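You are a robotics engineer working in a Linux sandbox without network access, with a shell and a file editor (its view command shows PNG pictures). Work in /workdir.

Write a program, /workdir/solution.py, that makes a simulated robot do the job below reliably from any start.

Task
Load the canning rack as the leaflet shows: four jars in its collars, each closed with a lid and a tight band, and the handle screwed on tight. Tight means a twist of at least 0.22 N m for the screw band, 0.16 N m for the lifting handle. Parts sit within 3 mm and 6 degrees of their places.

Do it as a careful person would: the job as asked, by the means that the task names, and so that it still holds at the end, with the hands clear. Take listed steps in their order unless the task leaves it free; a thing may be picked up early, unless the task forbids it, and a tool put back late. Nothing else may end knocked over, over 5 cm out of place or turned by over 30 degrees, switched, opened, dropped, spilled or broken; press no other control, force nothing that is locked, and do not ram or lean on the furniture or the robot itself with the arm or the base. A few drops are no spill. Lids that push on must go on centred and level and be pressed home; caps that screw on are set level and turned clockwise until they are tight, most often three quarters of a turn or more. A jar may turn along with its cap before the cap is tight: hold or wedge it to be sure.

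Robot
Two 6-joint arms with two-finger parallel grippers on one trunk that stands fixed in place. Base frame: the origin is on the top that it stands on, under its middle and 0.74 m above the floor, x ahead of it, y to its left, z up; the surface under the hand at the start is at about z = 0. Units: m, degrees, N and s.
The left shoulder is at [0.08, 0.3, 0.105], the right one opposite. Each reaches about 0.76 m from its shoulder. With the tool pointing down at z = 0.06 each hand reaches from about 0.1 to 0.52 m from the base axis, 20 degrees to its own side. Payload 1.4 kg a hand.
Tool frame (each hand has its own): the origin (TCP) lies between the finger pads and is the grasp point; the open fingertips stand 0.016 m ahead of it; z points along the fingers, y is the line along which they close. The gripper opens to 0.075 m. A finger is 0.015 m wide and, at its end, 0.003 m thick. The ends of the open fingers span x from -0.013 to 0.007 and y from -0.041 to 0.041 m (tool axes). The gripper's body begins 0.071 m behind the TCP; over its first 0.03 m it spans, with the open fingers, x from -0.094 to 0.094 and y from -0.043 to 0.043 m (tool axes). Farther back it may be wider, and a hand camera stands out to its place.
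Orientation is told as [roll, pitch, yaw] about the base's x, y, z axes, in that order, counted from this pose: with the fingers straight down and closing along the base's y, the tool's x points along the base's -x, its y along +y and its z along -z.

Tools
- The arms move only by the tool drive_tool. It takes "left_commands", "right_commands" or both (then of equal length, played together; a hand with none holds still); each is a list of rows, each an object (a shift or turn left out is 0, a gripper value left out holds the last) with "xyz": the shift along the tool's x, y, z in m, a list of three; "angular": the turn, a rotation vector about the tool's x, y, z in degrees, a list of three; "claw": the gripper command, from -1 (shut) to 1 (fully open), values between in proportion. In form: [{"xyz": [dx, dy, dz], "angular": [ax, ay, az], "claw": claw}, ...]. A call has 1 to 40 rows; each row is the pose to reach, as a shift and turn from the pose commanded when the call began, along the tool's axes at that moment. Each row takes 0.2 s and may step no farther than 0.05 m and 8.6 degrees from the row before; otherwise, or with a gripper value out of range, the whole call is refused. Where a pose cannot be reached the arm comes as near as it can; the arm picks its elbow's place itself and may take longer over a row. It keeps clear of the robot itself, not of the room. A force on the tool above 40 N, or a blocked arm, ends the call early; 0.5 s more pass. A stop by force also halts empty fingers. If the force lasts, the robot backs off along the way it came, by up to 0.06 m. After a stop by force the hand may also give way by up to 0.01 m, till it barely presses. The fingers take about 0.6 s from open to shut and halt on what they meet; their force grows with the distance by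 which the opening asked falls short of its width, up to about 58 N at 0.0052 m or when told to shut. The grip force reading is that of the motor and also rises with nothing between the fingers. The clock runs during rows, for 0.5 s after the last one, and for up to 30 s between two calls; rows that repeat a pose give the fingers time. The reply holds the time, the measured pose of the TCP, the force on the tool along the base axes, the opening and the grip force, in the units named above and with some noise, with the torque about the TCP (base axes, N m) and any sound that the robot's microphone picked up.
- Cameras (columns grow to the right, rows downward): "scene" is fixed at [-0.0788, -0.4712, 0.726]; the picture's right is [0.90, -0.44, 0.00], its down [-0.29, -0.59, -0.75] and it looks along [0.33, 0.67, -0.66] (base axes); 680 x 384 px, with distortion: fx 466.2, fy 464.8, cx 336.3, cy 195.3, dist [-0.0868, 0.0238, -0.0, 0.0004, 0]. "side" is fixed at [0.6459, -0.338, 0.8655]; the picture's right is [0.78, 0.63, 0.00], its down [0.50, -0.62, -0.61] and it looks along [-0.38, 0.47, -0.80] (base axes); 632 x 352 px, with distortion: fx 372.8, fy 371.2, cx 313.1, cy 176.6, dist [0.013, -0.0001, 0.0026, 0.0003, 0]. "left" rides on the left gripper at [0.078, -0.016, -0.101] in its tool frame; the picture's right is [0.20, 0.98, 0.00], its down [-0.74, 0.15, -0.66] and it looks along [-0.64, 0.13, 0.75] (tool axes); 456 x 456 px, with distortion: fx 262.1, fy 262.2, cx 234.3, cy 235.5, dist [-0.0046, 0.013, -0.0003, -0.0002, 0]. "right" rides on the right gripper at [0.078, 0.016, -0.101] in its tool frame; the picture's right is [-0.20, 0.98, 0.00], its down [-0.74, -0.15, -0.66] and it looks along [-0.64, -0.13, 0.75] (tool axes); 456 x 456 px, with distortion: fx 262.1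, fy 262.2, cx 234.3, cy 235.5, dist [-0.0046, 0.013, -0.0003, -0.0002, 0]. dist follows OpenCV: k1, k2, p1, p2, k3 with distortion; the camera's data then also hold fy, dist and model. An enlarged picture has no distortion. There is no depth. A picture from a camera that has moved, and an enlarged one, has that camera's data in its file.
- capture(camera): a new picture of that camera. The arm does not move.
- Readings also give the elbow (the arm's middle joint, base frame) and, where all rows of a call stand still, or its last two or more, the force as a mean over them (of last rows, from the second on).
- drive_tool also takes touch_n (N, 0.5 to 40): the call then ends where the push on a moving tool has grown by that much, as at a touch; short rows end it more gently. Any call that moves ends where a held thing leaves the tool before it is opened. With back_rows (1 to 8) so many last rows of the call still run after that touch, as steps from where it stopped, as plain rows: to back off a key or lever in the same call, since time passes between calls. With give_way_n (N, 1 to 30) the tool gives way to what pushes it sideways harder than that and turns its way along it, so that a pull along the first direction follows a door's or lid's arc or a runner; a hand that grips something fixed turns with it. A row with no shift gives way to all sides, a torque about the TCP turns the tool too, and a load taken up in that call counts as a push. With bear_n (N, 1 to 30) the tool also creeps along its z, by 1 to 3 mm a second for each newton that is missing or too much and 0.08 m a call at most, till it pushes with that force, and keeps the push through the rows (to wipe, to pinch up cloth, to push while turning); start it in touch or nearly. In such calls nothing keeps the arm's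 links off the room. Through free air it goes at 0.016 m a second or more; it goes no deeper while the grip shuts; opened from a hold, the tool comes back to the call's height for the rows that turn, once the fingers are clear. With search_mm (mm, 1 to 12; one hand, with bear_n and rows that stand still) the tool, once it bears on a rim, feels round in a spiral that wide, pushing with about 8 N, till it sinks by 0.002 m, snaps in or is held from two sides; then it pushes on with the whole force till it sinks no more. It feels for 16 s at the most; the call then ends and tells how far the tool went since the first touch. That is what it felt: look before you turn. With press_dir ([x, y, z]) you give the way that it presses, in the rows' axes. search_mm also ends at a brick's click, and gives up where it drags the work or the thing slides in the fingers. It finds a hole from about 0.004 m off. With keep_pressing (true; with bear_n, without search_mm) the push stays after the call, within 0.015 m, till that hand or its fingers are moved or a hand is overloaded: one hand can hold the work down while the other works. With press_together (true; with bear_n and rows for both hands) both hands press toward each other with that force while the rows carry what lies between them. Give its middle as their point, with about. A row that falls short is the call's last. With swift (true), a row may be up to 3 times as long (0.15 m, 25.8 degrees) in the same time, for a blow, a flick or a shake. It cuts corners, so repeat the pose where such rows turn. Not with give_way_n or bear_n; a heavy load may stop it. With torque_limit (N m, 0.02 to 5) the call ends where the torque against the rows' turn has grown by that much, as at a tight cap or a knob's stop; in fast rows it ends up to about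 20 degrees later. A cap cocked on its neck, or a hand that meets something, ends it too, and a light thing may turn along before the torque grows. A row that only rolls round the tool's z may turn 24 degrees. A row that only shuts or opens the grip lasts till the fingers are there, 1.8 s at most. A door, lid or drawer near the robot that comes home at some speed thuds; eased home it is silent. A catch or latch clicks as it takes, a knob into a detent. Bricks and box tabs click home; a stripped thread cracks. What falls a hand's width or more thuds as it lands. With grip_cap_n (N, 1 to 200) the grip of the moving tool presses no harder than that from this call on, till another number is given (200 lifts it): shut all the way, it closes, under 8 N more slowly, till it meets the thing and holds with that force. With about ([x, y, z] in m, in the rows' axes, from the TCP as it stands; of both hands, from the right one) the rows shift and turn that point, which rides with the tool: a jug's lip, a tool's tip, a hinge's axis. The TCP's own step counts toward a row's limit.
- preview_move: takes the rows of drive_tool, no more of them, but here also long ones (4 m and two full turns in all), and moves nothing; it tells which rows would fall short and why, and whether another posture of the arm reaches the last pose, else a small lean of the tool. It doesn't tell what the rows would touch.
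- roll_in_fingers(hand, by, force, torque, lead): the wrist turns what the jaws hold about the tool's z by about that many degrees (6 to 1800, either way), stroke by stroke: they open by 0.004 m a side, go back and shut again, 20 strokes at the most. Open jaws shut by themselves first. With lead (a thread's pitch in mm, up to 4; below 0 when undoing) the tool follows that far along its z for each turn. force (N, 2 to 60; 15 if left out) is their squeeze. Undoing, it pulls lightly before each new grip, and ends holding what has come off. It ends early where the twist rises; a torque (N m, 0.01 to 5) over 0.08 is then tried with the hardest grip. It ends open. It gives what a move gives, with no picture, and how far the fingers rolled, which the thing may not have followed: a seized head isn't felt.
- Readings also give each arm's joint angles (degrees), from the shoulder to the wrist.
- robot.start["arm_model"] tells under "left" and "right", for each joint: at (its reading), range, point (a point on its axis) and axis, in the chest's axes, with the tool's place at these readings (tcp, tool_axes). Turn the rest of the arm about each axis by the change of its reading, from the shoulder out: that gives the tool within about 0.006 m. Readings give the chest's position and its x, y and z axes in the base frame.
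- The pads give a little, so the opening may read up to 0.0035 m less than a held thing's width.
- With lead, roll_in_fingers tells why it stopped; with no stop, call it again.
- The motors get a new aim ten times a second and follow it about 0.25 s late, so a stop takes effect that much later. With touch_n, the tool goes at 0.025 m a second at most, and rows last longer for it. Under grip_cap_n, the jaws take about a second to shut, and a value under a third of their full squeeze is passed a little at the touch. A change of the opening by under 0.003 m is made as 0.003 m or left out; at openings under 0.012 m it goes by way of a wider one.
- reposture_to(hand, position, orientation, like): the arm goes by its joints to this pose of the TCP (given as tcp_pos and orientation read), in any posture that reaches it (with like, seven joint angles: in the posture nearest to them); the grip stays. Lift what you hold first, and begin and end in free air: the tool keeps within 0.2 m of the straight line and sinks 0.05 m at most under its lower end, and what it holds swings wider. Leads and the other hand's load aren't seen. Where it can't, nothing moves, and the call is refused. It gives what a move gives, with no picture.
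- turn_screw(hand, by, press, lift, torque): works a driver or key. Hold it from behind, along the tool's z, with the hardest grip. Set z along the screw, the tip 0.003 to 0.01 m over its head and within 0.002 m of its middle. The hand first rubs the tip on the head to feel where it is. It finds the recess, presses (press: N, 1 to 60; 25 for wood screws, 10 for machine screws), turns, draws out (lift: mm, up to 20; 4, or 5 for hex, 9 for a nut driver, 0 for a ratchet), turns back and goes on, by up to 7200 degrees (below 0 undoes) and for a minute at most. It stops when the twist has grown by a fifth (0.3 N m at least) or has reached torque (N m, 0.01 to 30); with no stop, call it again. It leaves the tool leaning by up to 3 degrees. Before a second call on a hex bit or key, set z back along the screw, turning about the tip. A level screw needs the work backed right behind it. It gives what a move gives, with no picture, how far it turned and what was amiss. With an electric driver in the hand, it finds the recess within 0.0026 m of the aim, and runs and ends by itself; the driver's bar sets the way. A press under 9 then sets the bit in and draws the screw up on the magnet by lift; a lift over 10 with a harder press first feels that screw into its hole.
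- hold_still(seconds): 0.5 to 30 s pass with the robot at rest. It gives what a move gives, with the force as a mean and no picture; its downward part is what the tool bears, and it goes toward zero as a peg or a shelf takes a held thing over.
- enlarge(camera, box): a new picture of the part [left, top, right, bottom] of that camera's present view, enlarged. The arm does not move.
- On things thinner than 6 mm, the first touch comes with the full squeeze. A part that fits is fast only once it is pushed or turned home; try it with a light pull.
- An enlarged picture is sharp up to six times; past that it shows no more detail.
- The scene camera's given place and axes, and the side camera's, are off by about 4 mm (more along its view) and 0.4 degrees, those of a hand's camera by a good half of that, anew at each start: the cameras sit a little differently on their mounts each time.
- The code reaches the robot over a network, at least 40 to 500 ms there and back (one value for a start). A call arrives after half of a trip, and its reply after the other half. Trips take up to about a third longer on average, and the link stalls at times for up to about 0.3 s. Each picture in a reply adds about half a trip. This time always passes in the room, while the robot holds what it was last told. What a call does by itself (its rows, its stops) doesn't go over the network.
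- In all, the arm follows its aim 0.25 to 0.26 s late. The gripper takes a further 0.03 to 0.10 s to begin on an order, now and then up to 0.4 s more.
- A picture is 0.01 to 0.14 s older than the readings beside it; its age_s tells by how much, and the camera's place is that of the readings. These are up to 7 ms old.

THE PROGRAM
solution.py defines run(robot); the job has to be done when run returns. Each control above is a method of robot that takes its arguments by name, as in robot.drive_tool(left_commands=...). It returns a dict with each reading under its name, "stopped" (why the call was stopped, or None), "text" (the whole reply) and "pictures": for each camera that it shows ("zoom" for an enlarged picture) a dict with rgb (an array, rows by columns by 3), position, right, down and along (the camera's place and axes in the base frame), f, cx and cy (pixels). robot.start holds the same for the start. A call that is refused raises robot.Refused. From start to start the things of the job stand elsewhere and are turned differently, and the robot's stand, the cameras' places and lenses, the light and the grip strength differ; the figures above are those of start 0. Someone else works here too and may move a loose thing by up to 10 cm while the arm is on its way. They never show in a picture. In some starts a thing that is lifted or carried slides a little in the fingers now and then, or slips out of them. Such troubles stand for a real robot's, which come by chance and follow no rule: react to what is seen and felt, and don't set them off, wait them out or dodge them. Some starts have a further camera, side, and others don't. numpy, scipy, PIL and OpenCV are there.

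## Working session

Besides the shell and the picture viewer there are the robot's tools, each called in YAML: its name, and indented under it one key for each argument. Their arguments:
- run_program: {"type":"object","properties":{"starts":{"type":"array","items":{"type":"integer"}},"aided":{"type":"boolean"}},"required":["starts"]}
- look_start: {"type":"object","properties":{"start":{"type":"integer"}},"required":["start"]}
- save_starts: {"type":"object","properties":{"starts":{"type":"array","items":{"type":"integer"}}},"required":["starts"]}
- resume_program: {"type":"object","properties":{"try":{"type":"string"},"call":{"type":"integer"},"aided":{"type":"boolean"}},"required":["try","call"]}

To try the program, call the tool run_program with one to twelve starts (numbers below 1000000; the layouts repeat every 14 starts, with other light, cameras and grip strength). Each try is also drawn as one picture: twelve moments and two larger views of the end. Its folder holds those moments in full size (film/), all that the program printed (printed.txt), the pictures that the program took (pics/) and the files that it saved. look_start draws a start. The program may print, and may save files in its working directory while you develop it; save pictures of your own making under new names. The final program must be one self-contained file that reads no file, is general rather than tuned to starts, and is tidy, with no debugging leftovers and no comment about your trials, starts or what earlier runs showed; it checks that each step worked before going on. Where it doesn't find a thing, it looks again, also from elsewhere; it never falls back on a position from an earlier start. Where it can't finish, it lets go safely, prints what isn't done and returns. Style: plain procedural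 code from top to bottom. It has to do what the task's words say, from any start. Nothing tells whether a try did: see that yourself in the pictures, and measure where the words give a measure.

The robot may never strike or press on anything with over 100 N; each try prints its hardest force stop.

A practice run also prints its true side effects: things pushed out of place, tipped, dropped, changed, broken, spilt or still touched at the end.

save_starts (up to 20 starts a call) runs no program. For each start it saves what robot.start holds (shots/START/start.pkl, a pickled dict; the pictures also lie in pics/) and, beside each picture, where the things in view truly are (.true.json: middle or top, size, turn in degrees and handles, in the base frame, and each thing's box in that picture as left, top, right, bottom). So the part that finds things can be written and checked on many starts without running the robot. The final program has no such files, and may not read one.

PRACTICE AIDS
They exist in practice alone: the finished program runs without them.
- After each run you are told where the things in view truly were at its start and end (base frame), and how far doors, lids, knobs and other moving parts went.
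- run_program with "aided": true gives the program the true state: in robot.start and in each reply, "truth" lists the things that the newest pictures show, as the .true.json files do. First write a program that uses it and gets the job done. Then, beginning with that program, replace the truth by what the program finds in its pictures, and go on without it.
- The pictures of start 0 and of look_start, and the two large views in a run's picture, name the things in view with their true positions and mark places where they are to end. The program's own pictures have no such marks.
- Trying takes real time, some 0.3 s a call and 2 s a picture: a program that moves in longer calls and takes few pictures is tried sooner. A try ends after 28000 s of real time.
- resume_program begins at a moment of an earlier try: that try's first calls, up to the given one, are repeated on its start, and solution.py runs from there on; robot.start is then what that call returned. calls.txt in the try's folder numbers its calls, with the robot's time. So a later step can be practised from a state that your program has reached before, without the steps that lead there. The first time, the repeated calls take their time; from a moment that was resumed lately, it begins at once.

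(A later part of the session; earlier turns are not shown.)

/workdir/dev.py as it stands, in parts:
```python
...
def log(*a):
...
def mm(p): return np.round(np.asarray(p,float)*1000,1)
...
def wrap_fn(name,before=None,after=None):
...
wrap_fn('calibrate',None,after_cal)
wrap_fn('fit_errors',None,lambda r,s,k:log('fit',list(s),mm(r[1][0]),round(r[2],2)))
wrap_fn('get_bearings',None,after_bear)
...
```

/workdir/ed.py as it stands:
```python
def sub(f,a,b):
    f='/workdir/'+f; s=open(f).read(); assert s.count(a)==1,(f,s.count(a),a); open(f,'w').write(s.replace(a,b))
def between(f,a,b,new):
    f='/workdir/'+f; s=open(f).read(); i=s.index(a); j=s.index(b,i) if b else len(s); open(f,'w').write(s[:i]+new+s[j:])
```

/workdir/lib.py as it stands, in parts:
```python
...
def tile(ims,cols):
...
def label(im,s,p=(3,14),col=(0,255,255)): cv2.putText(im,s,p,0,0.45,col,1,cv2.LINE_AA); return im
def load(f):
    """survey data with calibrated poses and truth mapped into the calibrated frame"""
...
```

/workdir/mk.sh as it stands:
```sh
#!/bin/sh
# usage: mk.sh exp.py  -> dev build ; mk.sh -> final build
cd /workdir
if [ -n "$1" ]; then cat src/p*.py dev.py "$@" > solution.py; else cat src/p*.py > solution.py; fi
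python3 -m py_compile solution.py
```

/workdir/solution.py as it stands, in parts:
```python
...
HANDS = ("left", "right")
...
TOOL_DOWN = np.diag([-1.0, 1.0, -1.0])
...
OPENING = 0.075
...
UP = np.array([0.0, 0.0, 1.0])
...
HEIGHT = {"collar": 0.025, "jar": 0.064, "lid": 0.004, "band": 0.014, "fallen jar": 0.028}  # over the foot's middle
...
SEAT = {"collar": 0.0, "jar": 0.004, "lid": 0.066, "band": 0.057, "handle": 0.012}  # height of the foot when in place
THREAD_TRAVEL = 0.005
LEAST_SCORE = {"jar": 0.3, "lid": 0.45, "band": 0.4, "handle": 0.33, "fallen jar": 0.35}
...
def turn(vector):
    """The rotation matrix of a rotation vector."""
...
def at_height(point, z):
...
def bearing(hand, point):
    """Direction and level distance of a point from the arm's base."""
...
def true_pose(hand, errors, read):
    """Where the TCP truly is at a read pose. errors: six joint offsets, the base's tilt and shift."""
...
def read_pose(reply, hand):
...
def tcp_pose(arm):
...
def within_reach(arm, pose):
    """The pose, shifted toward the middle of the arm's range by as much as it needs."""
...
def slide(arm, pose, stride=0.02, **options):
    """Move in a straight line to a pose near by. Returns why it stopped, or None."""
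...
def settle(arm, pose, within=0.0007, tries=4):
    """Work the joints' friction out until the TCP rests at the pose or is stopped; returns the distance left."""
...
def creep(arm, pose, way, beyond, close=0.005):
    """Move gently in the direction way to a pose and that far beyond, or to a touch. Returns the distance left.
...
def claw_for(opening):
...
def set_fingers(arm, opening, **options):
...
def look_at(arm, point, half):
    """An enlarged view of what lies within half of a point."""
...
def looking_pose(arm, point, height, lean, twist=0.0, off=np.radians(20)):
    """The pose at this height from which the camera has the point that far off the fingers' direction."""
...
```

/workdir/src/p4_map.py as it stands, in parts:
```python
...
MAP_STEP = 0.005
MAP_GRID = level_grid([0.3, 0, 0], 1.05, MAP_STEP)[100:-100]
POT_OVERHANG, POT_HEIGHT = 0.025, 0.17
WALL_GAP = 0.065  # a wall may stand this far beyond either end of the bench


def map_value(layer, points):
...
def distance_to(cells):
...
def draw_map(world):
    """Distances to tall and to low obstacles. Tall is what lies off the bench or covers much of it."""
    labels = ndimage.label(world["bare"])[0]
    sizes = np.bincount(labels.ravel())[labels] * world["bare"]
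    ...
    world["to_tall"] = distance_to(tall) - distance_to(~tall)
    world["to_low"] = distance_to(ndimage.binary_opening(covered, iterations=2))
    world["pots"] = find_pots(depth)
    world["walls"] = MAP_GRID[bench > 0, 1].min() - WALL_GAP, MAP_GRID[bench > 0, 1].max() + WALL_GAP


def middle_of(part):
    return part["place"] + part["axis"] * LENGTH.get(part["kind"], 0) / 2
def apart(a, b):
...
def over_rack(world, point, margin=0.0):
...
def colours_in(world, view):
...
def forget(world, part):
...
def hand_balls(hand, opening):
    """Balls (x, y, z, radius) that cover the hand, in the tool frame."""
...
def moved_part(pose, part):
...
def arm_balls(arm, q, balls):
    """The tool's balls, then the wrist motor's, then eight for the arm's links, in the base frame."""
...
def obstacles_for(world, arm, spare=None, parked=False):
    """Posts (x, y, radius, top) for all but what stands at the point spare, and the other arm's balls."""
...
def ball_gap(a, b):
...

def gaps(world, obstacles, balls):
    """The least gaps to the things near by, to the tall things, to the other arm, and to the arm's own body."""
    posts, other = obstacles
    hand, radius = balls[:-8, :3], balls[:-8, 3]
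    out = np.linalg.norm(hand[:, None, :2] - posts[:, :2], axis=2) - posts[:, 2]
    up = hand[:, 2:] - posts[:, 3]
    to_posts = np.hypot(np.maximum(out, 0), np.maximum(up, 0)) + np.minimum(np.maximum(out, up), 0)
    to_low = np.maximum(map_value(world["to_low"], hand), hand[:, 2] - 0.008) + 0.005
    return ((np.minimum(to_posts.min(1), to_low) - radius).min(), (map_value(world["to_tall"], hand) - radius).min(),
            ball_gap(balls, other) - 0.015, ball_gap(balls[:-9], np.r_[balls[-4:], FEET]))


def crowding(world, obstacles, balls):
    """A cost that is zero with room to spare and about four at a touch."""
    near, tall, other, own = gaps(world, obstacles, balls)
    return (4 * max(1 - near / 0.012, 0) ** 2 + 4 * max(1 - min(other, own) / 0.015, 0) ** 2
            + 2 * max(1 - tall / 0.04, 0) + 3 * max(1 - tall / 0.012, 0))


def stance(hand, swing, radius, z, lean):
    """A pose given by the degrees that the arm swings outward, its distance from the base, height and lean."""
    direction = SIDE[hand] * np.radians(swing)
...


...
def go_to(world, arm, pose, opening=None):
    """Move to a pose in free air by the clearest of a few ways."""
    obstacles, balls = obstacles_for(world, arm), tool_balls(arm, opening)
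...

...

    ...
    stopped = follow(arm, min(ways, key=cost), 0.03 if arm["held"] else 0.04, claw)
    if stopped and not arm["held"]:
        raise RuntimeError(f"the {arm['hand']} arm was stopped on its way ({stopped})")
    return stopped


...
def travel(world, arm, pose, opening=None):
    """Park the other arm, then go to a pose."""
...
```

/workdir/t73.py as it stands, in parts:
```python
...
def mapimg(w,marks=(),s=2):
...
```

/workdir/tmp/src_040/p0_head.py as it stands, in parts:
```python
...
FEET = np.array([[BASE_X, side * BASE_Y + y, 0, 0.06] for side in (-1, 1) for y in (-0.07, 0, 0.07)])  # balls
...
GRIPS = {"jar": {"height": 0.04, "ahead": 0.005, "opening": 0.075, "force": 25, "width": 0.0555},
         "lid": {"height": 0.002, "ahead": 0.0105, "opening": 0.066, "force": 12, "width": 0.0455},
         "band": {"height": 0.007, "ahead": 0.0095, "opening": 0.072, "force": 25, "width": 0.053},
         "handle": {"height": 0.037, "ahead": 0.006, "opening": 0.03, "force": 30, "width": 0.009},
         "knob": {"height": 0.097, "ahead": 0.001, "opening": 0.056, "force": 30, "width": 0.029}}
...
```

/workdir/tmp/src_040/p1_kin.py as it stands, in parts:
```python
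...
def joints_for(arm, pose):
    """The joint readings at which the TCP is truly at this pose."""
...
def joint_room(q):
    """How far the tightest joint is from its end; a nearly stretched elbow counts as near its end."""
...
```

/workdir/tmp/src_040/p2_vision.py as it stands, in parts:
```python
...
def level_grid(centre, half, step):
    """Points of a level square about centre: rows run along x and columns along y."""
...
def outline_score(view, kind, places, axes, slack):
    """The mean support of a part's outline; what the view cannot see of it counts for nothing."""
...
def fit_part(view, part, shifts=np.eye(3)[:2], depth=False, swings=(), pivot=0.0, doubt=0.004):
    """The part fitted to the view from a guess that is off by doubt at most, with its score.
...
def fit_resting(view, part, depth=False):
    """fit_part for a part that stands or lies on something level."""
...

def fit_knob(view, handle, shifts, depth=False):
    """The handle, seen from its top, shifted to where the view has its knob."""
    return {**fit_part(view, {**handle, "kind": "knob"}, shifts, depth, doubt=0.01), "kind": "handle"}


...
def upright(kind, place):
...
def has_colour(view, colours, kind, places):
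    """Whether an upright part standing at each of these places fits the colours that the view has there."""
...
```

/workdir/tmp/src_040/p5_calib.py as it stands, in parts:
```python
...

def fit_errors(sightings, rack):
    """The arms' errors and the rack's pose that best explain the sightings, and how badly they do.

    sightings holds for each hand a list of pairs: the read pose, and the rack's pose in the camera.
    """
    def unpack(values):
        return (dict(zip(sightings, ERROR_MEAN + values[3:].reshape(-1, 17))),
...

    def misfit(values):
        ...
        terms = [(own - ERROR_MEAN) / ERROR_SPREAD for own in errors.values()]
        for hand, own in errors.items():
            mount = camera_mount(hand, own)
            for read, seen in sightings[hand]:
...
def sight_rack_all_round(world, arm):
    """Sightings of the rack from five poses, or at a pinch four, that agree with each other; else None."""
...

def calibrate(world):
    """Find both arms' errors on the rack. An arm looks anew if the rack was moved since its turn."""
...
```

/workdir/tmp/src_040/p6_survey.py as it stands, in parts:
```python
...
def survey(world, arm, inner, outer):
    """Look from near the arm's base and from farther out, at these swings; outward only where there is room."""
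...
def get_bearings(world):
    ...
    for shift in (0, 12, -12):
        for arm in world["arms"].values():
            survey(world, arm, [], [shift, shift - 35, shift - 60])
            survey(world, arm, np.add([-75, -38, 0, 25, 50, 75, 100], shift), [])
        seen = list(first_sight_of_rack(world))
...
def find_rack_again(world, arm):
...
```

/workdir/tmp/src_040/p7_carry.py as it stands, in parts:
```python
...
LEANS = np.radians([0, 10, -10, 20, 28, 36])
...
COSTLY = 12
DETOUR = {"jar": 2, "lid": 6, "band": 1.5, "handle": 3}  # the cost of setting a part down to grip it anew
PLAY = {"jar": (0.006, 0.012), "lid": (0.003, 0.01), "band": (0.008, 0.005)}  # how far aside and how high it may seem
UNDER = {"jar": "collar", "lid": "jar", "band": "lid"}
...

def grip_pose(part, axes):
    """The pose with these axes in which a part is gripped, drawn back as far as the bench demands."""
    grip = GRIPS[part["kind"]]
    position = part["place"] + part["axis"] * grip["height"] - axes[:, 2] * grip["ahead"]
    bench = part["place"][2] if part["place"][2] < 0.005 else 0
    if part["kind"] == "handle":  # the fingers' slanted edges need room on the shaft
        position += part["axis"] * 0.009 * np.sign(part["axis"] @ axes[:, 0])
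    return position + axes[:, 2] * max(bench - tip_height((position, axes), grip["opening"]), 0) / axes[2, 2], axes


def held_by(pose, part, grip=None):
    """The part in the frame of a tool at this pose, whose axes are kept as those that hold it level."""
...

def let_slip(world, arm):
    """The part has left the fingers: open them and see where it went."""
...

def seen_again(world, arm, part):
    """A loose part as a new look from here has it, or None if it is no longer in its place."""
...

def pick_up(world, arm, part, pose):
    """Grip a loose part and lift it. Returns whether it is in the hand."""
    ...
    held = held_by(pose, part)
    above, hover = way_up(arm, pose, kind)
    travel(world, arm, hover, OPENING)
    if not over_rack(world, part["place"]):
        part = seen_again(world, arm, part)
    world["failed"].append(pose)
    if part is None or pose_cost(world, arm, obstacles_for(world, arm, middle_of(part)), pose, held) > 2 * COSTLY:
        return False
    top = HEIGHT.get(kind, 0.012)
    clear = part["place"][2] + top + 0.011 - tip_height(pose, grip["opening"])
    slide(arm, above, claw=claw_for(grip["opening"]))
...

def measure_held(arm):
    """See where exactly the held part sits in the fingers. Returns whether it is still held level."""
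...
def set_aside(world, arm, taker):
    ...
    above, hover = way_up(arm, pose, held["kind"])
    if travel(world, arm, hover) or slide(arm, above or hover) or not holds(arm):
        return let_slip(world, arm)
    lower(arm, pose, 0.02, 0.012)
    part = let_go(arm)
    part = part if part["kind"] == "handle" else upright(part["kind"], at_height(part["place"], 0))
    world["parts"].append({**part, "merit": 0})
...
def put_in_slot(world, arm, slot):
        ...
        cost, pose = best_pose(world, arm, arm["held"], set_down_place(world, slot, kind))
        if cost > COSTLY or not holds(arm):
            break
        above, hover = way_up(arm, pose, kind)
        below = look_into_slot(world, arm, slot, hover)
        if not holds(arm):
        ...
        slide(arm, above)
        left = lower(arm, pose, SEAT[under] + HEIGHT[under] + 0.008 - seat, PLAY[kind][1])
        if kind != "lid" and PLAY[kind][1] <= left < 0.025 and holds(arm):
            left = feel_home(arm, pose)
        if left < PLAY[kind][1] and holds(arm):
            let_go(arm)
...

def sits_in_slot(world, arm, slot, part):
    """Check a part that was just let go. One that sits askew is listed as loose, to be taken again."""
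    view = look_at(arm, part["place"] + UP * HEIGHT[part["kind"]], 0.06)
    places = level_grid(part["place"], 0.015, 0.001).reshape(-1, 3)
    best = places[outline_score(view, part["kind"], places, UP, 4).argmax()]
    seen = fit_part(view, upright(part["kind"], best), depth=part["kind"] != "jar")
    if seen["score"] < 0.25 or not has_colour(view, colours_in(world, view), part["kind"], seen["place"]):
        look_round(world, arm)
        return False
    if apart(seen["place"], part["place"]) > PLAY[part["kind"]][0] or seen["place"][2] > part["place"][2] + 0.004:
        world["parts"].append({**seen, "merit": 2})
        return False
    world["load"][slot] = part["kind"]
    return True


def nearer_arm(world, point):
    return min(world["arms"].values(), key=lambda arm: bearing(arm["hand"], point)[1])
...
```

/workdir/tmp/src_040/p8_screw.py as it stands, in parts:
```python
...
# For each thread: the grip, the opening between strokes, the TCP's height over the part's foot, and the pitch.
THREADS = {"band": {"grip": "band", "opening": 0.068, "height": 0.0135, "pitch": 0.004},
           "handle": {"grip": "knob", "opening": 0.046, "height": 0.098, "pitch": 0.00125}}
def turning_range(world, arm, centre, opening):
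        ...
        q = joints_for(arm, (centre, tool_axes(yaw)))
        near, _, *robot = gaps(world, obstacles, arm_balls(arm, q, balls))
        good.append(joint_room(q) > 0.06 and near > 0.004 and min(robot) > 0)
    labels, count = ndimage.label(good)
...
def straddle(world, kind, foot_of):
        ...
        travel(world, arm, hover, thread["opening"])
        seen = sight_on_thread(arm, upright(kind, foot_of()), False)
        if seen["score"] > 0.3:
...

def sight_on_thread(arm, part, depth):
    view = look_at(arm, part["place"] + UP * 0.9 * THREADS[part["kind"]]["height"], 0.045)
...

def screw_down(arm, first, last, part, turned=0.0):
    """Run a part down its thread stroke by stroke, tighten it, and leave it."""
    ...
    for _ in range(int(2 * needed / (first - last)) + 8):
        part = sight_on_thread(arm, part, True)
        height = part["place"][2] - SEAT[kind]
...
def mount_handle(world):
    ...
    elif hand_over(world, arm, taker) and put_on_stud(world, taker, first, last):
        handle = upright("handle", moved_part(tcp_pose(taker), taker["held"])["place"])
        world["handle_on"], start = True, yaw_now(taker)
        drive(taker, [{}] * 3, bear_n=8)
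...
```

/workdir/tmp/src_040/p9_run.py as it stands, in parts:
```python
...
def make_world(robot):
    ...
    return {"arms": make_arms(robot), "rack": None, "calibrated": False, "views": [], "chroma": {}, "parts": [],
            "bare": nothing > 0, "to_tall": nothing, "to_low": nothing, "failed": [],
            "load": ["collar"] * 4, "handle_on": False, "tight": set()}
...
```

View /workdir/tmp/a.png

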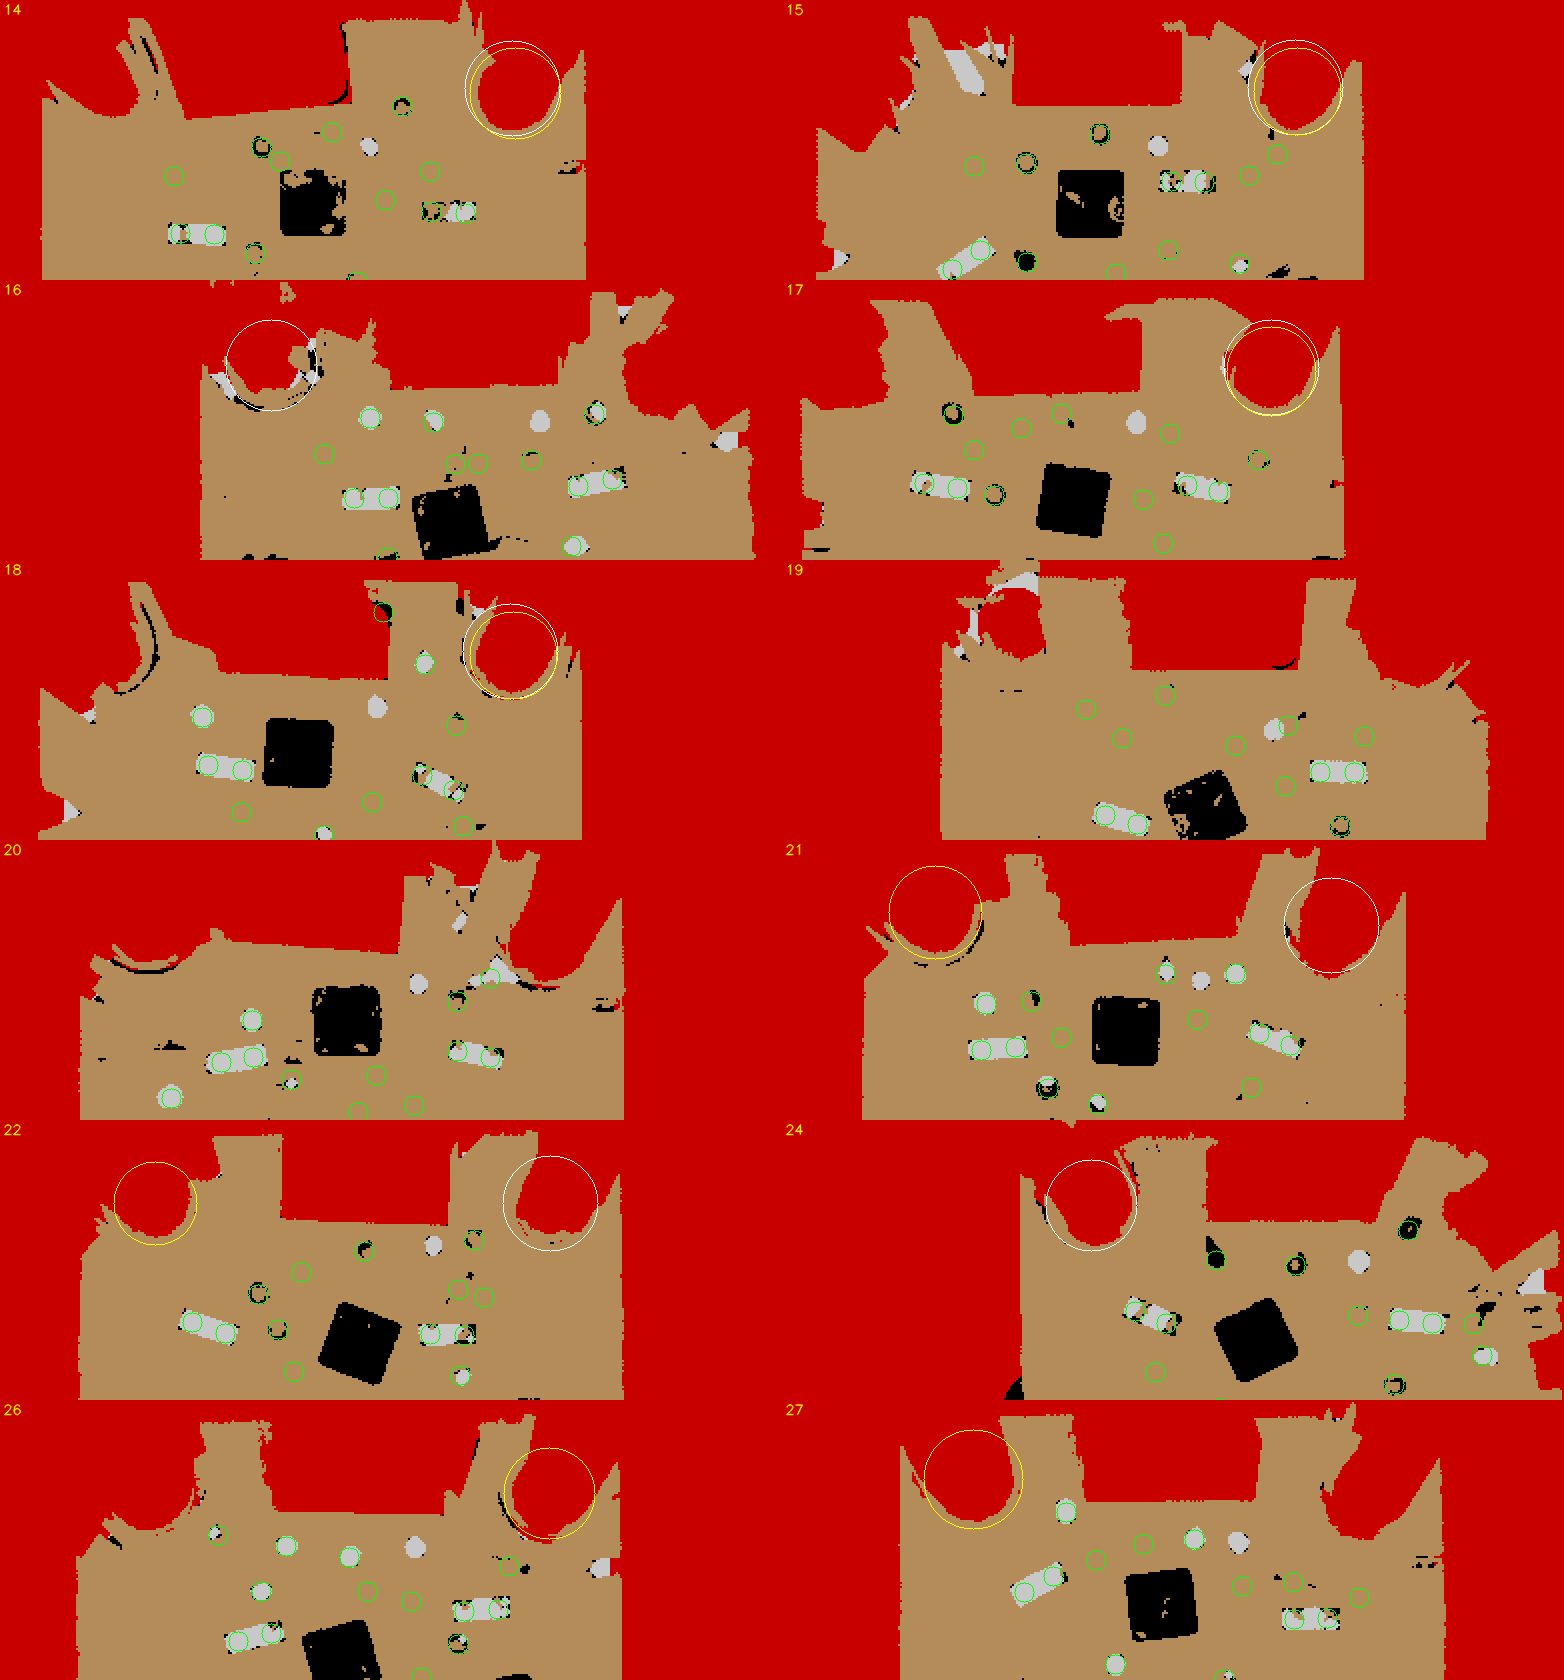

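```bash
cd /workdir; cp tmp/src_040/p4_map.py src/p4_map.py; cat > e1.py <<'E'
from ed import *
f='src/p4_map.py'
sub(f,'''MAP_GRID = level_grid([0.3, 0, 0], 1.05, MAP_STEP)[100:-100]
''','''MAP_GRID = level_grid([0.3, 0, 0], 1.05, MAP_STEP)[100:-100]
POT_OVERHANG, POT_HEIGHT = 0.03, 0.168  # a pot's rim stands out over the patch of bench that it covers
WALL_GAP = 0.06  # a wall may stand this far beyond either end of the bench
''')
sub(f,'''    """Distances to tall and to low obstacles. Tall is what lies off the bench or covers much of it."""
''','''    """Distances to tall and to low obstacles, and to pots.

    Tall is what lies off the bench or covers much of it; if it is on the bench and narrow, it may be a pot.
    """
''')
sub(f,'''    world["to_low"] = distance_to(ndimage.binary_opening(covered, iterations=2))
''','''    world["to_low"] = distance_to(ndimage.binary_opening(covered, iterations=2))
    standing = ndimage.binary_opening(tall & (bench > 0), iterations=6)
    wide = ndimage.binary_opening(standing, np.ones((1, int(0.35 / MAP_STEP))))
    world["to_pot"] = distance_to(standing & (distance_to(wide) > 0.07)) - POT_OVERHANG
    world["walls"] = MAP_GRID[bench > 0, 1].min(initial=0) - WALL_GAP, MAP_GRID[bench > 0, 1].max(initial=0) + WALL_GAP
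''')
between(f,'def gaps(world','def stance(','''def gaps(world, obstacles, balls):
    """The least gaps to the things near by, to the tall things, to the pots, and those that hem the arm in."""
    posts, other = obstacles
    hand, radius = balls[:-8, :3], balls[:-8, 3]
    out = np.linalg.norm(hand[:, None, :2] - posts[:, :2], axis=2) - posts[:, 2]
    to_posts = outside(out, hand[:, 2:] - posts[:, 3]).min(1)
    to_low = np.maximum(map_value(world["to_low"], hand), hand[:, 2] - 0.008) + 0.005
    to_pot = outside(map_value(world["to_pot"], hand), hand[:, 2] - POT_HEIGHT)
    to_walls = np.minimum(balls[-8:, 1] - world["walls"][0], world["walls"][1] - balls[-8:, 1]) - balls[-8:, 3]
    hemmed = min(ball_gap(balls, other) - 0.015, ball_gap(balls[:-9], np.r_[balls[-4:], FEET]), to_walls.min())
    return *((each - radius).min() for each in (np.minimum(to_posts, to_low), map_value(world["to_tall"], hand), to_pot)), hemmed


def crowding(world, obstacles, balls):
    """A cost that is zero with room to spare and about four at a touch."""
    near, tall, pot, hemmed = gaps(world, obstacles, balls)
    return (4 * max(1 - near / 0.012, 0) ** 2 + 4 * max(1 - hemmed / 0.015, 0) ** 2
            + 2 * max(1 - tall / 0.04, 0) + 3 * max(1 - tall / 0.012, 0) + 2.5 * np.clip(1 - pot / 0.015, 0, 2.5))


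''')
sub(f,'''def gaps(world''','''def outside(out, up):
    """The distance from a block, for points that far out from its side and up from its top."""
    return np.hypot(np.maximum(out, 0), np.maximum(up, 0)) + np.minimum(np.maximum(out, up), 0)


def gaps(world''')
sub('src/p8_screw.py','''        near, _, *robot = gaps(world, obstacles, arm_balls(arm, q, balls))
        good.append(joint_room(q) > 0.06 and near > 0.004 and min(robot) > 0)''','''        near, _, _, hemmed = gaps(world, obstacles, arm_balls(arm, q, balls))
        good.append(joint_room(q) > 0.06 and near > 0.004 and hemmed > 0)''')
sub('src/p9_run.py','''"bare": nothing > 0, "to_tall": nothing, "to_low": nothing, "failed": [],''','''"bare": nothing > 0, "to_tall": nothing, "to_low": nothing, "to_pot": nothing, "walls": (-1, 1), "failed": [],''')
E
python3 e1.py; cat > t80.py <<'E'
from lib import *
from t73 import mapimg
import multiprocessing as mp
T={}
for s in range(34):
    for f in glob.glob(f'shots/{s}/pics/*.true.json'):
        j=json.load(open(f)); k=[v for v in j.values() if isinstance(v,list)][0]
        for t in k:
            if 'pot' in t['name'] or 'crock' in t['name']: T.setdefault(s%14,{})[t['name'][:6]]=(t['centre'][:2],t['size'][1]/2)
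T[6]=T[12]=T[8]
def job(d):
    fs=sorted(glob.glob(d+'/ckpt/*.pkl'),key=lambda f:int(f.split('/')[-1][:-4]))
    w,D=pickle.load(open(fs[-1],'rb')); w0=pickle.load(open(fs[0],'rb'))[0]; w.update(parts=w0['parts'],load=w0['load'],failed=[],handle_on=False)
    for a in w['arms'].values(): a['held']=None
    draw_map(w); s=int(d.split('start')[1]); out=[]
    im=mapimg(w); m=cv2.resize((w['to_pot']<0).astype(np.uint8),None,fx=2,fy=2,interpolation=cv2.INTER_NEAREST)[::-1,::-1]>0; im[m]=im[m]//2+(100,0,0)
    keep=w['to_pot']
    for p in w['parts']:
        if map_value(keep,p['place'][None])[0]>0.13 or p['kind']=='handle': continue
        line=f"{s} {p['kind']} {p['place'][:2].round(2)}"
        for lay in (keep*0+1,keep):
            w['to_pot']=lay
            ch=grip_choices(w,p); leaning=np.tile((LEANS / np.radians(20)) ** 2 + 0.3 * (LEANS != 0), 2)
            k=np.argmin(leaning+[c[1] for c in ch]); arm,c,pose=ch[k]
            if not np.isfinite(c): line+=' inf'; continue
            g=1
            for z in np.linspace(pose[0][2],0.12,8):
                b=arm_balls(arm,joints_for(arm,pose),hand_balls(arm['hand'],GRIPS[p['kind']]['opening']))[:-8]; b[:,2]+=z-pose[0][2]
                for cc,r in T.get(s%14,{}).values():
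                    g=min(g,(outside(np.hypot(*(b[:,:2]-cc-D['T'][0][:2]).T)-r,b[:,2]-0.165)-b[:,3]).min())
            line+=f" | c {c:.1f} lean {np.degrees(LEANS[k%6]):.0f} gap {g*1000:.0f}"
        out.append(line)
    return out,label(im[20:400,30:-30].copy(),str(s))
with mp.Pool(4) as P: R=P.map(job,sorted(glob.glob('runs/040_start*'))+['runs/036_start9','runs/036_start11','runs/036_start6'])
for o,_ in R:
    for l in o: print(l)
cv2.imwrite('tmp/a.png',cv2.resize(tile([r[1] for r in R],3),None,fx=.65,fy=.65,interpolation=cv2.INTER_AREA))
E
python3 t80.py
```

```text
15 band [ 0.36 -0.19] | c 0.0 lean 0 gap 39 | c 0.0 lean 0 gap 39
16 band [ 0.47 -0.51] | c 1.4 lean 0 gap 587 | c 1.5 lean 0 gap 587
17 band [ 0.35 -0.21] | c 0.1 lean 0 gap 28 | c 0.1 lean 0 gap 28
18 band [ 0.54 -0.09] | c 1.3 lean 20 gap 30 | c 1.3 lean 20 gap 30
18 jar [ 0.39 -0.16] | c 0.1 lean 0 gap 34 | c 0.1 lean 0 gap 34
22 band [ 0.5  -0.21] | c 1.4 lean 0 gap -10 | c 1.5 lean 10 gap 1
24 band [ 0.53 -0.59] | c 1.3 lean 28 gap 589 | c 3.3 lean 28 gap 561
24 jar [ 0.21 -0.77] | c 0.5 lean -10 gap 872 | c 0.5 lean -10 gap 872
26 jar [0.46 0.43] | c 0.6 lean 0 gap 613 | c 0.6 lean 0 gap 613
27 band [0.52 0.27] | c 2.8 lean 0 gap 1000 | c 3.1 lean 0 gap 1000
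27 jar [ 0.31 -0.47] | c 0.0 lean 0 gap 1000 | c 0.0 lean 0 gap 1000
9 band [0.36 0.71] | c 0.4 lean -10 gap 816 | c 0.4 lean -10 gap 816
```

View /workdir/tmp/a.png

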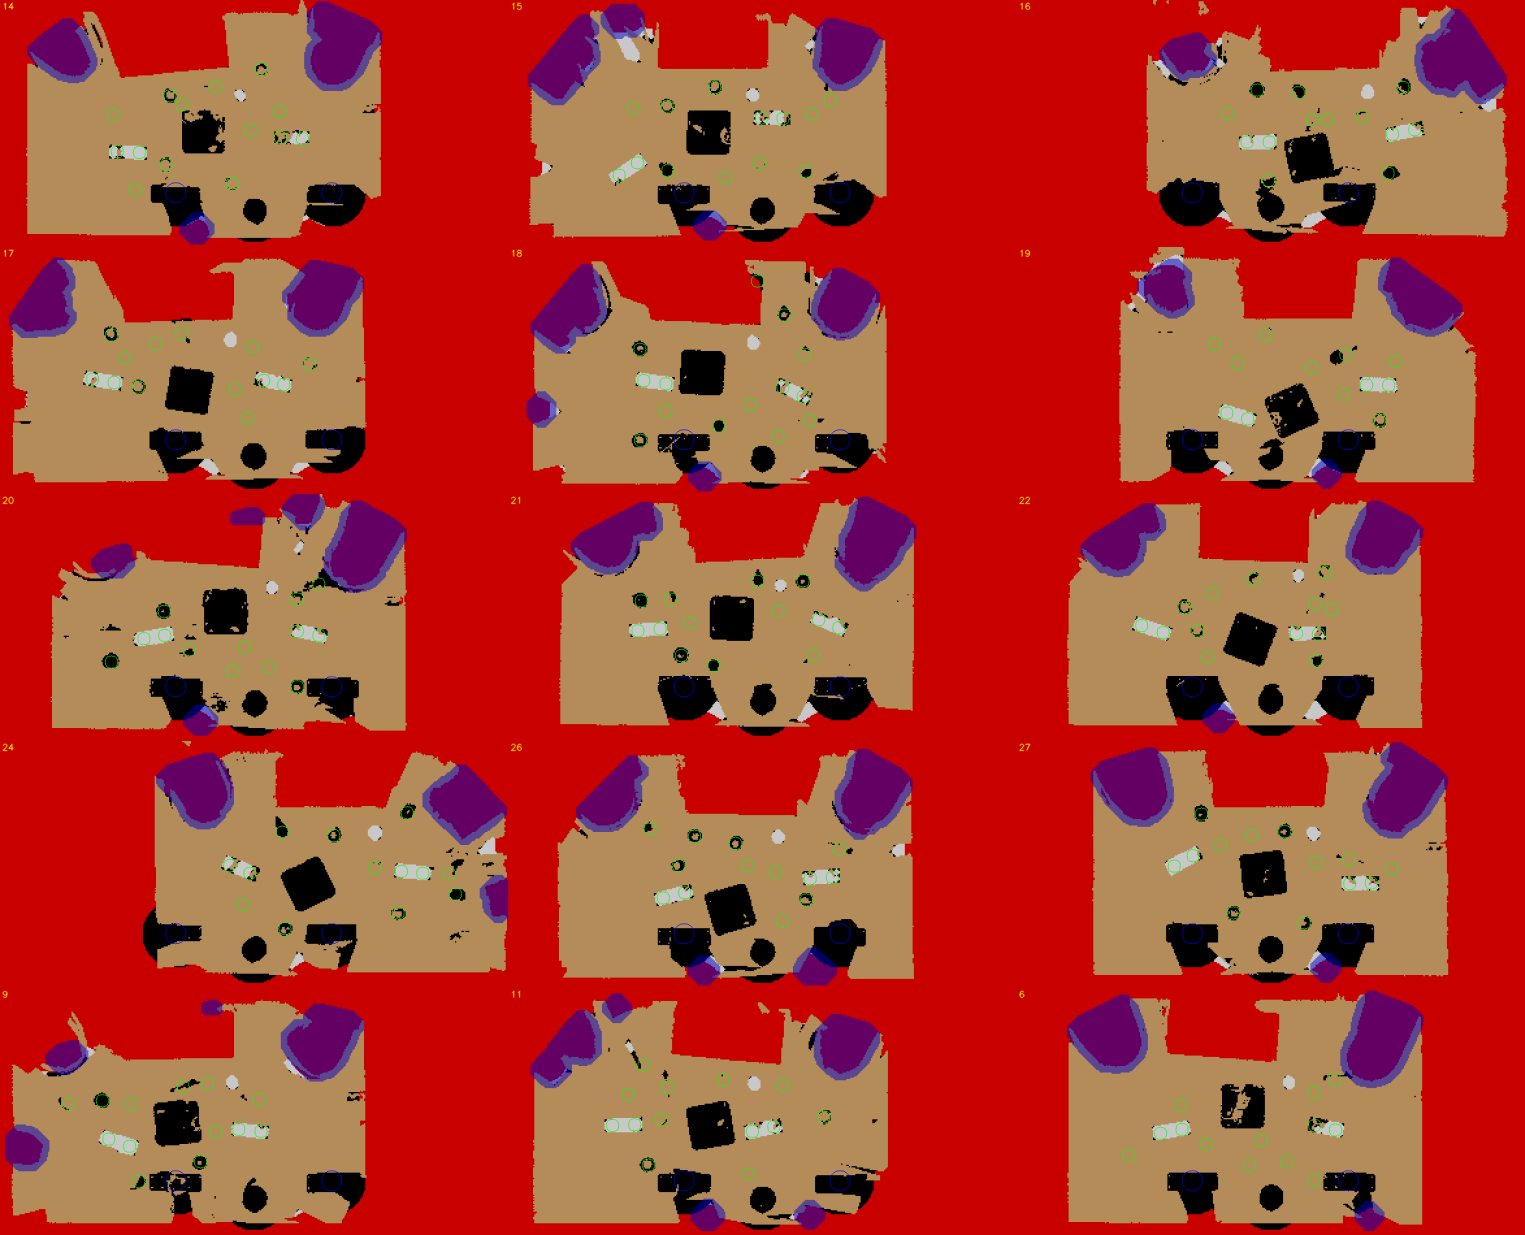

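```bash
cd /workdir; cat > e2.py <<'E'
from ed import *
f='src/p4_map.py'
sub(f,'POT_OVERHANG, POT_HEIGHT = 0.03,','POT_OVERHANG, POT_HEIGHT = 0.035,')
sub(f,'''    """Move to a pose in free air by the clearest of a few ways."""''','''    """Move to a pose in free air by the clearest of a few ways. Returns whether the held part was lost."""''')
sub(f,'''    if stopped and not arm["held"]:
        raise RuntimeError(f"the {arm['hand']} arm was stopped on its way ({stopped})")
    return stopped
''','''    lost = arm["held"] is not None and not holds(arm)
    if stopped and not lost:
        world["failed"].append(pose)
        raise RuntimeError(f"the {arm['hand']} arm was stopped on its way ({stopped})")
    return lost
''')
f='src/p7_carry.py'
sub(f,'"lid": (0.003, 0.01), "band": (0.008, 0.005)}','"lid": (0.007, 0.01), "band": (0.008, 0.005)}')
between(f,'def grip_pose(','def held_by(','''def grip_pose(part, axes):
    """The pose with these axes in which a part is gripped, drawn back as far as what lies under it demands."""
    grip = GRIPS[part["kind"]]
    position = part["place"] + part["axis"] * grip["height"] - axes[:, 2] * grip["ahead"]
    floor = part.get("floor", part["place"][2] if part["place"][2] < 0.005 else 0)
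    if part["kind"] == "handle":  # the fingers' slanted edges need room on the shaft
        position += part["axis"] * 0.009 * np.sign(part["axis"] @ axes[:, 0])
    return position + axes[:, 2] * max(floor - tip_height((position, axes), grip["opening"]), 0) / axes[2, 2], axes


''')
between(f,'def let_slip(','def seen_again(','''def recount_slots(world, arm, kind):
    """Look over the whole rack for parts of this kind that have come to sit in open slots."""
    view = find_rack_again(world, arm)
    for slot in open_slots(world, kind):
        seen = fit_resting(view, upright(kind, set_down_place(world, slot, kind)))
        if seen["score"] > LEAST_SCORE[kind] and has_colour(view, colours_in(world, view), kind, seen["place"]):
            world["load"][slot] = kind


def let_slip(world, arm):
    """The part has left the fingers: open them and see where it went."""
    kind, arm["held"] = arm["held"]["kind"], None
    set_fingers(arm, OPENING)
    here = at_height(tcp_pose(arm)[0], 0)
    travel(world, arm, within_reach(arm, looking_pose(arm, here, 0.17, np.radians(15))))
    look_round(world, arm)
    if kind in UNDER and over_rack(world, here, 0.05):
        recount_slots(world, arm, kind)


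''')
between(f,'def pick_up(','def measure_held(','''def close_on(arm, part, pose):
    """Go down from above to a part, correcting the pose by a close look, and grip it. Returns whether it is held."""
    kind, grip = part["kind"], GRIPS[part["kind"]]
    top = HEIGHT.get(kind, 0.012)
    clear = part["place"][2] + top + 0.011 - tip_height(pose, grip["opening"])
    if slide(arm, way_up(arm, pose, kind)[0], claw=claw_for(grip["opening"])) or slide(arm, raised(grip_pose(part, pose[1]), clear)):
        return False
    view = look_at(arm, middle_of(part) + UP * 0.7 * top, 0.07 if kind == "handle" else 0.045)
    seen = fit_resting(view, part, kind in ("lid", "band"))
    pose = grip_pose(seen, turn(UP * np.cross(part["axis"], seen["axis"])[2]) @ pose[1])
    to_bench = tip_height(pose, grip["opening"]) < 0.0045
    if seen["score"] < 0.25 or settle(arm, raised(pose, clear)) > 0.005:
        return False
    left = creep(arm, pose, -UP, 0.003 * to_bench)
    if left < 0.005:
        settle(arm, raised(pose, (left + 0.0005) * to_bench), 0.0012, 2)
        set_fingers(arm, 0, grip_cap_n=grip["force"])
        if holds(arm, kind):
            arm["held"] = held_by(pose, seen)
        else:
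            set_fingers(arm, grip["opening"])
    return arm["held"] is not None


def pick_up(world, arm, part, pose):
    """Grip a loose part and lift it. Returns whether it is in the hand."""
    kind, held, planned = part["kind"], held_by(pose, part), part["axis"]
    travel(world, arm, way_up(arm, pose, kind)[1], OPENING)
    if not over_rack(world, part["place"]):
        part = seen_again(world, arm, part)
    world["failed"].append(pose)
    if part is None or pose_cost(world, arm, obstacles_for(world, arm, middle_of(part)), pose, held) > 2 * COSTLY:
        return False
    gripped = close_on(arm, part, (pose[0], turn(UP * np.cross(planned, part["axis"])[2]) @ pose[1]))
    forget(world, part)
    rise(arm, kind)
    if not gripped:
        look_round(world, arm)
    elif holds(arm):
        world["failed"].pop()
    else:
        let_slip(world, arm)
    return arm["held"] is not None


''')
sub(f,'''slide(arm, way_up(arm, pose, kind)[0], claw=claw_for(grip["opening"])) or slide(arm, raised(grip_pose(part, pose[1]), clear)):''',
 '''slide(arm, above or hover, claw=claw_for(grip["opening"])) or slide(arm, raised(grip_pose(part, pose[1]), clear)):''')
sub(f,'''    top = HEIGHT.get(kind, 0.012)
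    clear = part''','''    above, hover = way_up(arm, pose, kind)
    top = HEIGHT.get(kind, 0.012)
    clear = part''')
sub(f,'''    if travel(world, arm, hover) or slide(arm, above or hover) or not holds(arm):
        return let_slip(world, arm)
    lower(arm, pose, 0.02, 0.012)
    part = let_go(arm)
''','''    if travel(world, arm, hover):
        return let_slip(world, arm)
    if (slide(arm, above or hover) or lower(arm, pose, 0.02, 0.012) > 0.02) and holds(arm):
        world["failed"].append(pose)
        rise(arm, held["kind"])
        raise RuntimeError(f"the {held['kind']} could not be set down")
    if not holds(arm):
        return let_slip(world, arm)
    part = let_go(arm)
''')
sub(f,'''        if cost > COSTLY or not holds(arm):
            break
        above, hover = way_up(arm, pose, kind)
        below''','''        if cost > COSTLY or not holds(arm) or world["load"][slot] != under:
            break
        above, hover = way_up(arm, pose, kind)
        below''')
sub(f,'''            world["failed"].append(pose)
            find_rack_again(world, arm)
            continue
        if slide''','''            world["failed"].append(pose)
            recount_slots(world, arm, kind)
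            continue
        if slide''')
between(f,'def sits_in_slot(','def nearer_arm(','''def sits_in_slot(world, arm, slot, part):
    """Check a part that was just let go. One that sits askew is listed as loose, to be taken again."""
    kind = part["kind"]
    view = look_at(arm, part["place"] + UP * HEIGHT[kind], 0.06)
    places = level_grid(part["place"], 0.015, 0.001).reshape(-1, 3)
    seen = fit_part(view, upright(kind, places[outline_score(view, kind, places, UP, 4).argmax()]), depth=kind != "jar")
    if seen["score"] < 0.25 or not has_colour(view, colours_in(world, view), kind, seen["place"]):
        look_round(world, arm)
        recount_slots(world, arm, kind)
    elif apart(seen["place"], part["place"]) > PLAY[kind][0] or seen["place"][2] > part["place"][2] + 0.006:
        world["parts"].append({**seen, "merit": 2, "floor": (SEAT["jar"] + HEIGHT["jar"] + 0.001) * (kind != "jar")})
    else:
        world["load"][slot] = kind
    return world["load"][slot] == kind


''')
# fingertip calibration
f='src/p5_calib.py'
sub(f,'def fit_errors(sightings, rack):','def fit_errors(sightings, rack, touches=()):')
sub(f,'''    sightings holds for each hand a list of pairs: the read pose, and the rack's pose in the camera.
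''','''    sightings holds for each hand a list of pairs: the read pose, and the rack's pose in the camera.
    touches lists pairs of a hand and a read pose at which its open fingers touched the bench.
''')
sub(f,'''        for hand, own in errors.items():
            mount''','''        terms += [[tip_height(true_pose(hand, errors[hand], read), OPENING) / 0.0005] for hand, read in touches]
        for hand, own in errors.items():
            mount''')
between(f,'def calibrate(',None,'''def feel_bench(world, arm):
    """The read pose at which the open fingers touch a free spot of the bench, or None if they do not."""
    spot = upright("band", free_spot(world, [arm], "band"))
    cost, pose = best_pose(world, arm, held_by(grip_pose(spot, TOOL_DOWN), spot), spot["place"])
    if cost > 3:
        return None
    travel(world, arm, way_up(arm, pose, "band")[1], OPENING)
    left = lower(arm, raised(pose, -0.008), 0.02, 0.015)
    touch = read_pose(arm["reply"], arm["hand"])
    rise(arm, "band")
    return touch if 0.001 < left < 0.015 else None


def adopt_errors(world, touches=()):
    """Fit the arms' errors and the rack's pose to the sightings. Returns whether they fit well."""
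    errors, rack, misfit = fit_errors(world["sightings"], world["rack"], touches)
    if misfit < 1.5:
        world["rack"] = rack
        for hand in HANDS:
            world["arms"][hand]["errors"] = errors[hand]
    return misfit < 1.5


def calibrate(world):
    """Find both arms' errors on the rack. An arm looks anew if the rack was moved since its turn."""
    world["sightings"] = {}
    for hand in sorted(HANDS, key=lambda hand: bearing(hand, world["rack"][0])[1]) * 3:
        found = sight_rack_all_round(world, world["arms"][hand])
        if found:
            world["sightings"][hand] = found
        if len(world["sightings"]) == 2 and adopt_errors(world):
            return True
    return False
''')
sub('src/p6_survey.py','''    for arm in world["arms"].values():
        survey(world, arm, [], [30, 60, 90])
''','''    touches = []
    for hand, arm in world["arms"].items():
        survey(world, arm, [], [30, 60, 90])
        touch = feel_bench(world, arm)
        touches += [(hand, touch)] if touch else []
    adopt_errors(world, touches)
''')
f='src/p8_screw.py'
sub(f,'"opening": 0.068, "height": 0.0135,','"opening": 0.068, "height": 0.016,')
sub(f,'seen = sight_on_thread(arm, upright(kind, foot_of()), False)','seen = sight_on_thread(arm, upright(kind, foot_of()), True)')
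between(f,'def sight_on_thread(','def screw_down(','''def sight_on_thread(arm, part, from_afar=False):
    """The part on its thread as a new look has it; of a band close by, the height is measured too."""
    view = look_at(arm, part["place"] + UP * 0.9 * THREADS[part["kind"]]["height"], 0.045)
    if part["kind"] == "band":
        return fit_part(view, part, depth=not from_afar)
    return fit_knob(view, part, np.eye(3)[:2], 0.01 if from_afar else 0.004)


''')
sub(f,'part = sight_on_thread(arm, part, True)','part = sight_on_thread(arm, part)')
sub(f,'''        handle = upright("handle", moved_part(tcp_pose(taker), taker["held"])["place"])
''','''        handle = upright("handle", at_height(world["rack"][0], SEAT["handle"] + THREAD_TRAVEL - thread["pitch"] / 2))
''')
sub('src/p2_vision.py','''def fit_knob(view, handle, shifts, depth=False):''','''def fit_knob(view, handle, shifts, doubt=0.01):''')
sub('src/p2_vision.py','''shifts, depth, doubt=0.01), "kind": "handle"}''','''shifts, doubt=doubt), "kind": "handle"}''')
sub('dev.py',"wrap_fn('fit_errors',None,lambda r,s,k:log('fit',list(s),mm(r[1][0]),round(r[2],2)))",
"wrap_fn('fit_errors',None,lambda r,s,k,*t:log('fit',list(s),mm(r[1][0]),round(r[2],2),[mm(e[8:14]).tolist() for e in r[0].values()] if len(s)==2 else ''))\nwrap_fn('feel_bench',None,lambda r,w,a:log('feel_bench',a['hand'],r and mm(tip_height(true_pose(a['hand'],a['errors'],r),OPENING))))")
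E
python3 e2.py && ./mk.sh exp.py && python3 -m pyflakes solution.py 2>/dev/null | head
```

```text
(no output)
```

```bash
cd /workdir; python3 - <<'E'
from ed import *
f='src/p7_carry.py'
sub(f,'''PLAY = {"jar": (0.006, 0.012), "lid": (0.007, 0.01), "band": (0.008, 0.005)}  # how far aside and how high it may seem
''','''# How high over its seat a part may be let go; how far aside and how high it may be seen afterwards.
DROP = {"jar": 0.012, "lid": 0.01, "band": 0.005}
PLAY = {"jar": (0.006, 0.004), "lid": (0.007, 0.006), "band": (0.008, 0.004)}
''')
sub(f,'0.008 - seat, PLAY[kind][1])','0.008 - seat, DROP[kind])')
sub(f,'PLAY[kind][1] <= left','DROP[kind] <= left')
sub(f,'if left < PLAY[kind][1] and','if left < DROP[kind] and')
sub(f,'part["place"][2] + 0.006:','part["place"][2] + PLAY[kind][1]:')
E
cat > exp.py <<'E'
def main(robot):
    world=make_world(robot)
    take_next_step(world)
    for hand in HANDS:
        feel_bench(world,world['arms'][hand])
    take_next_step(world)
E
./mk.sh exp.py
```

```text
(no output)
```

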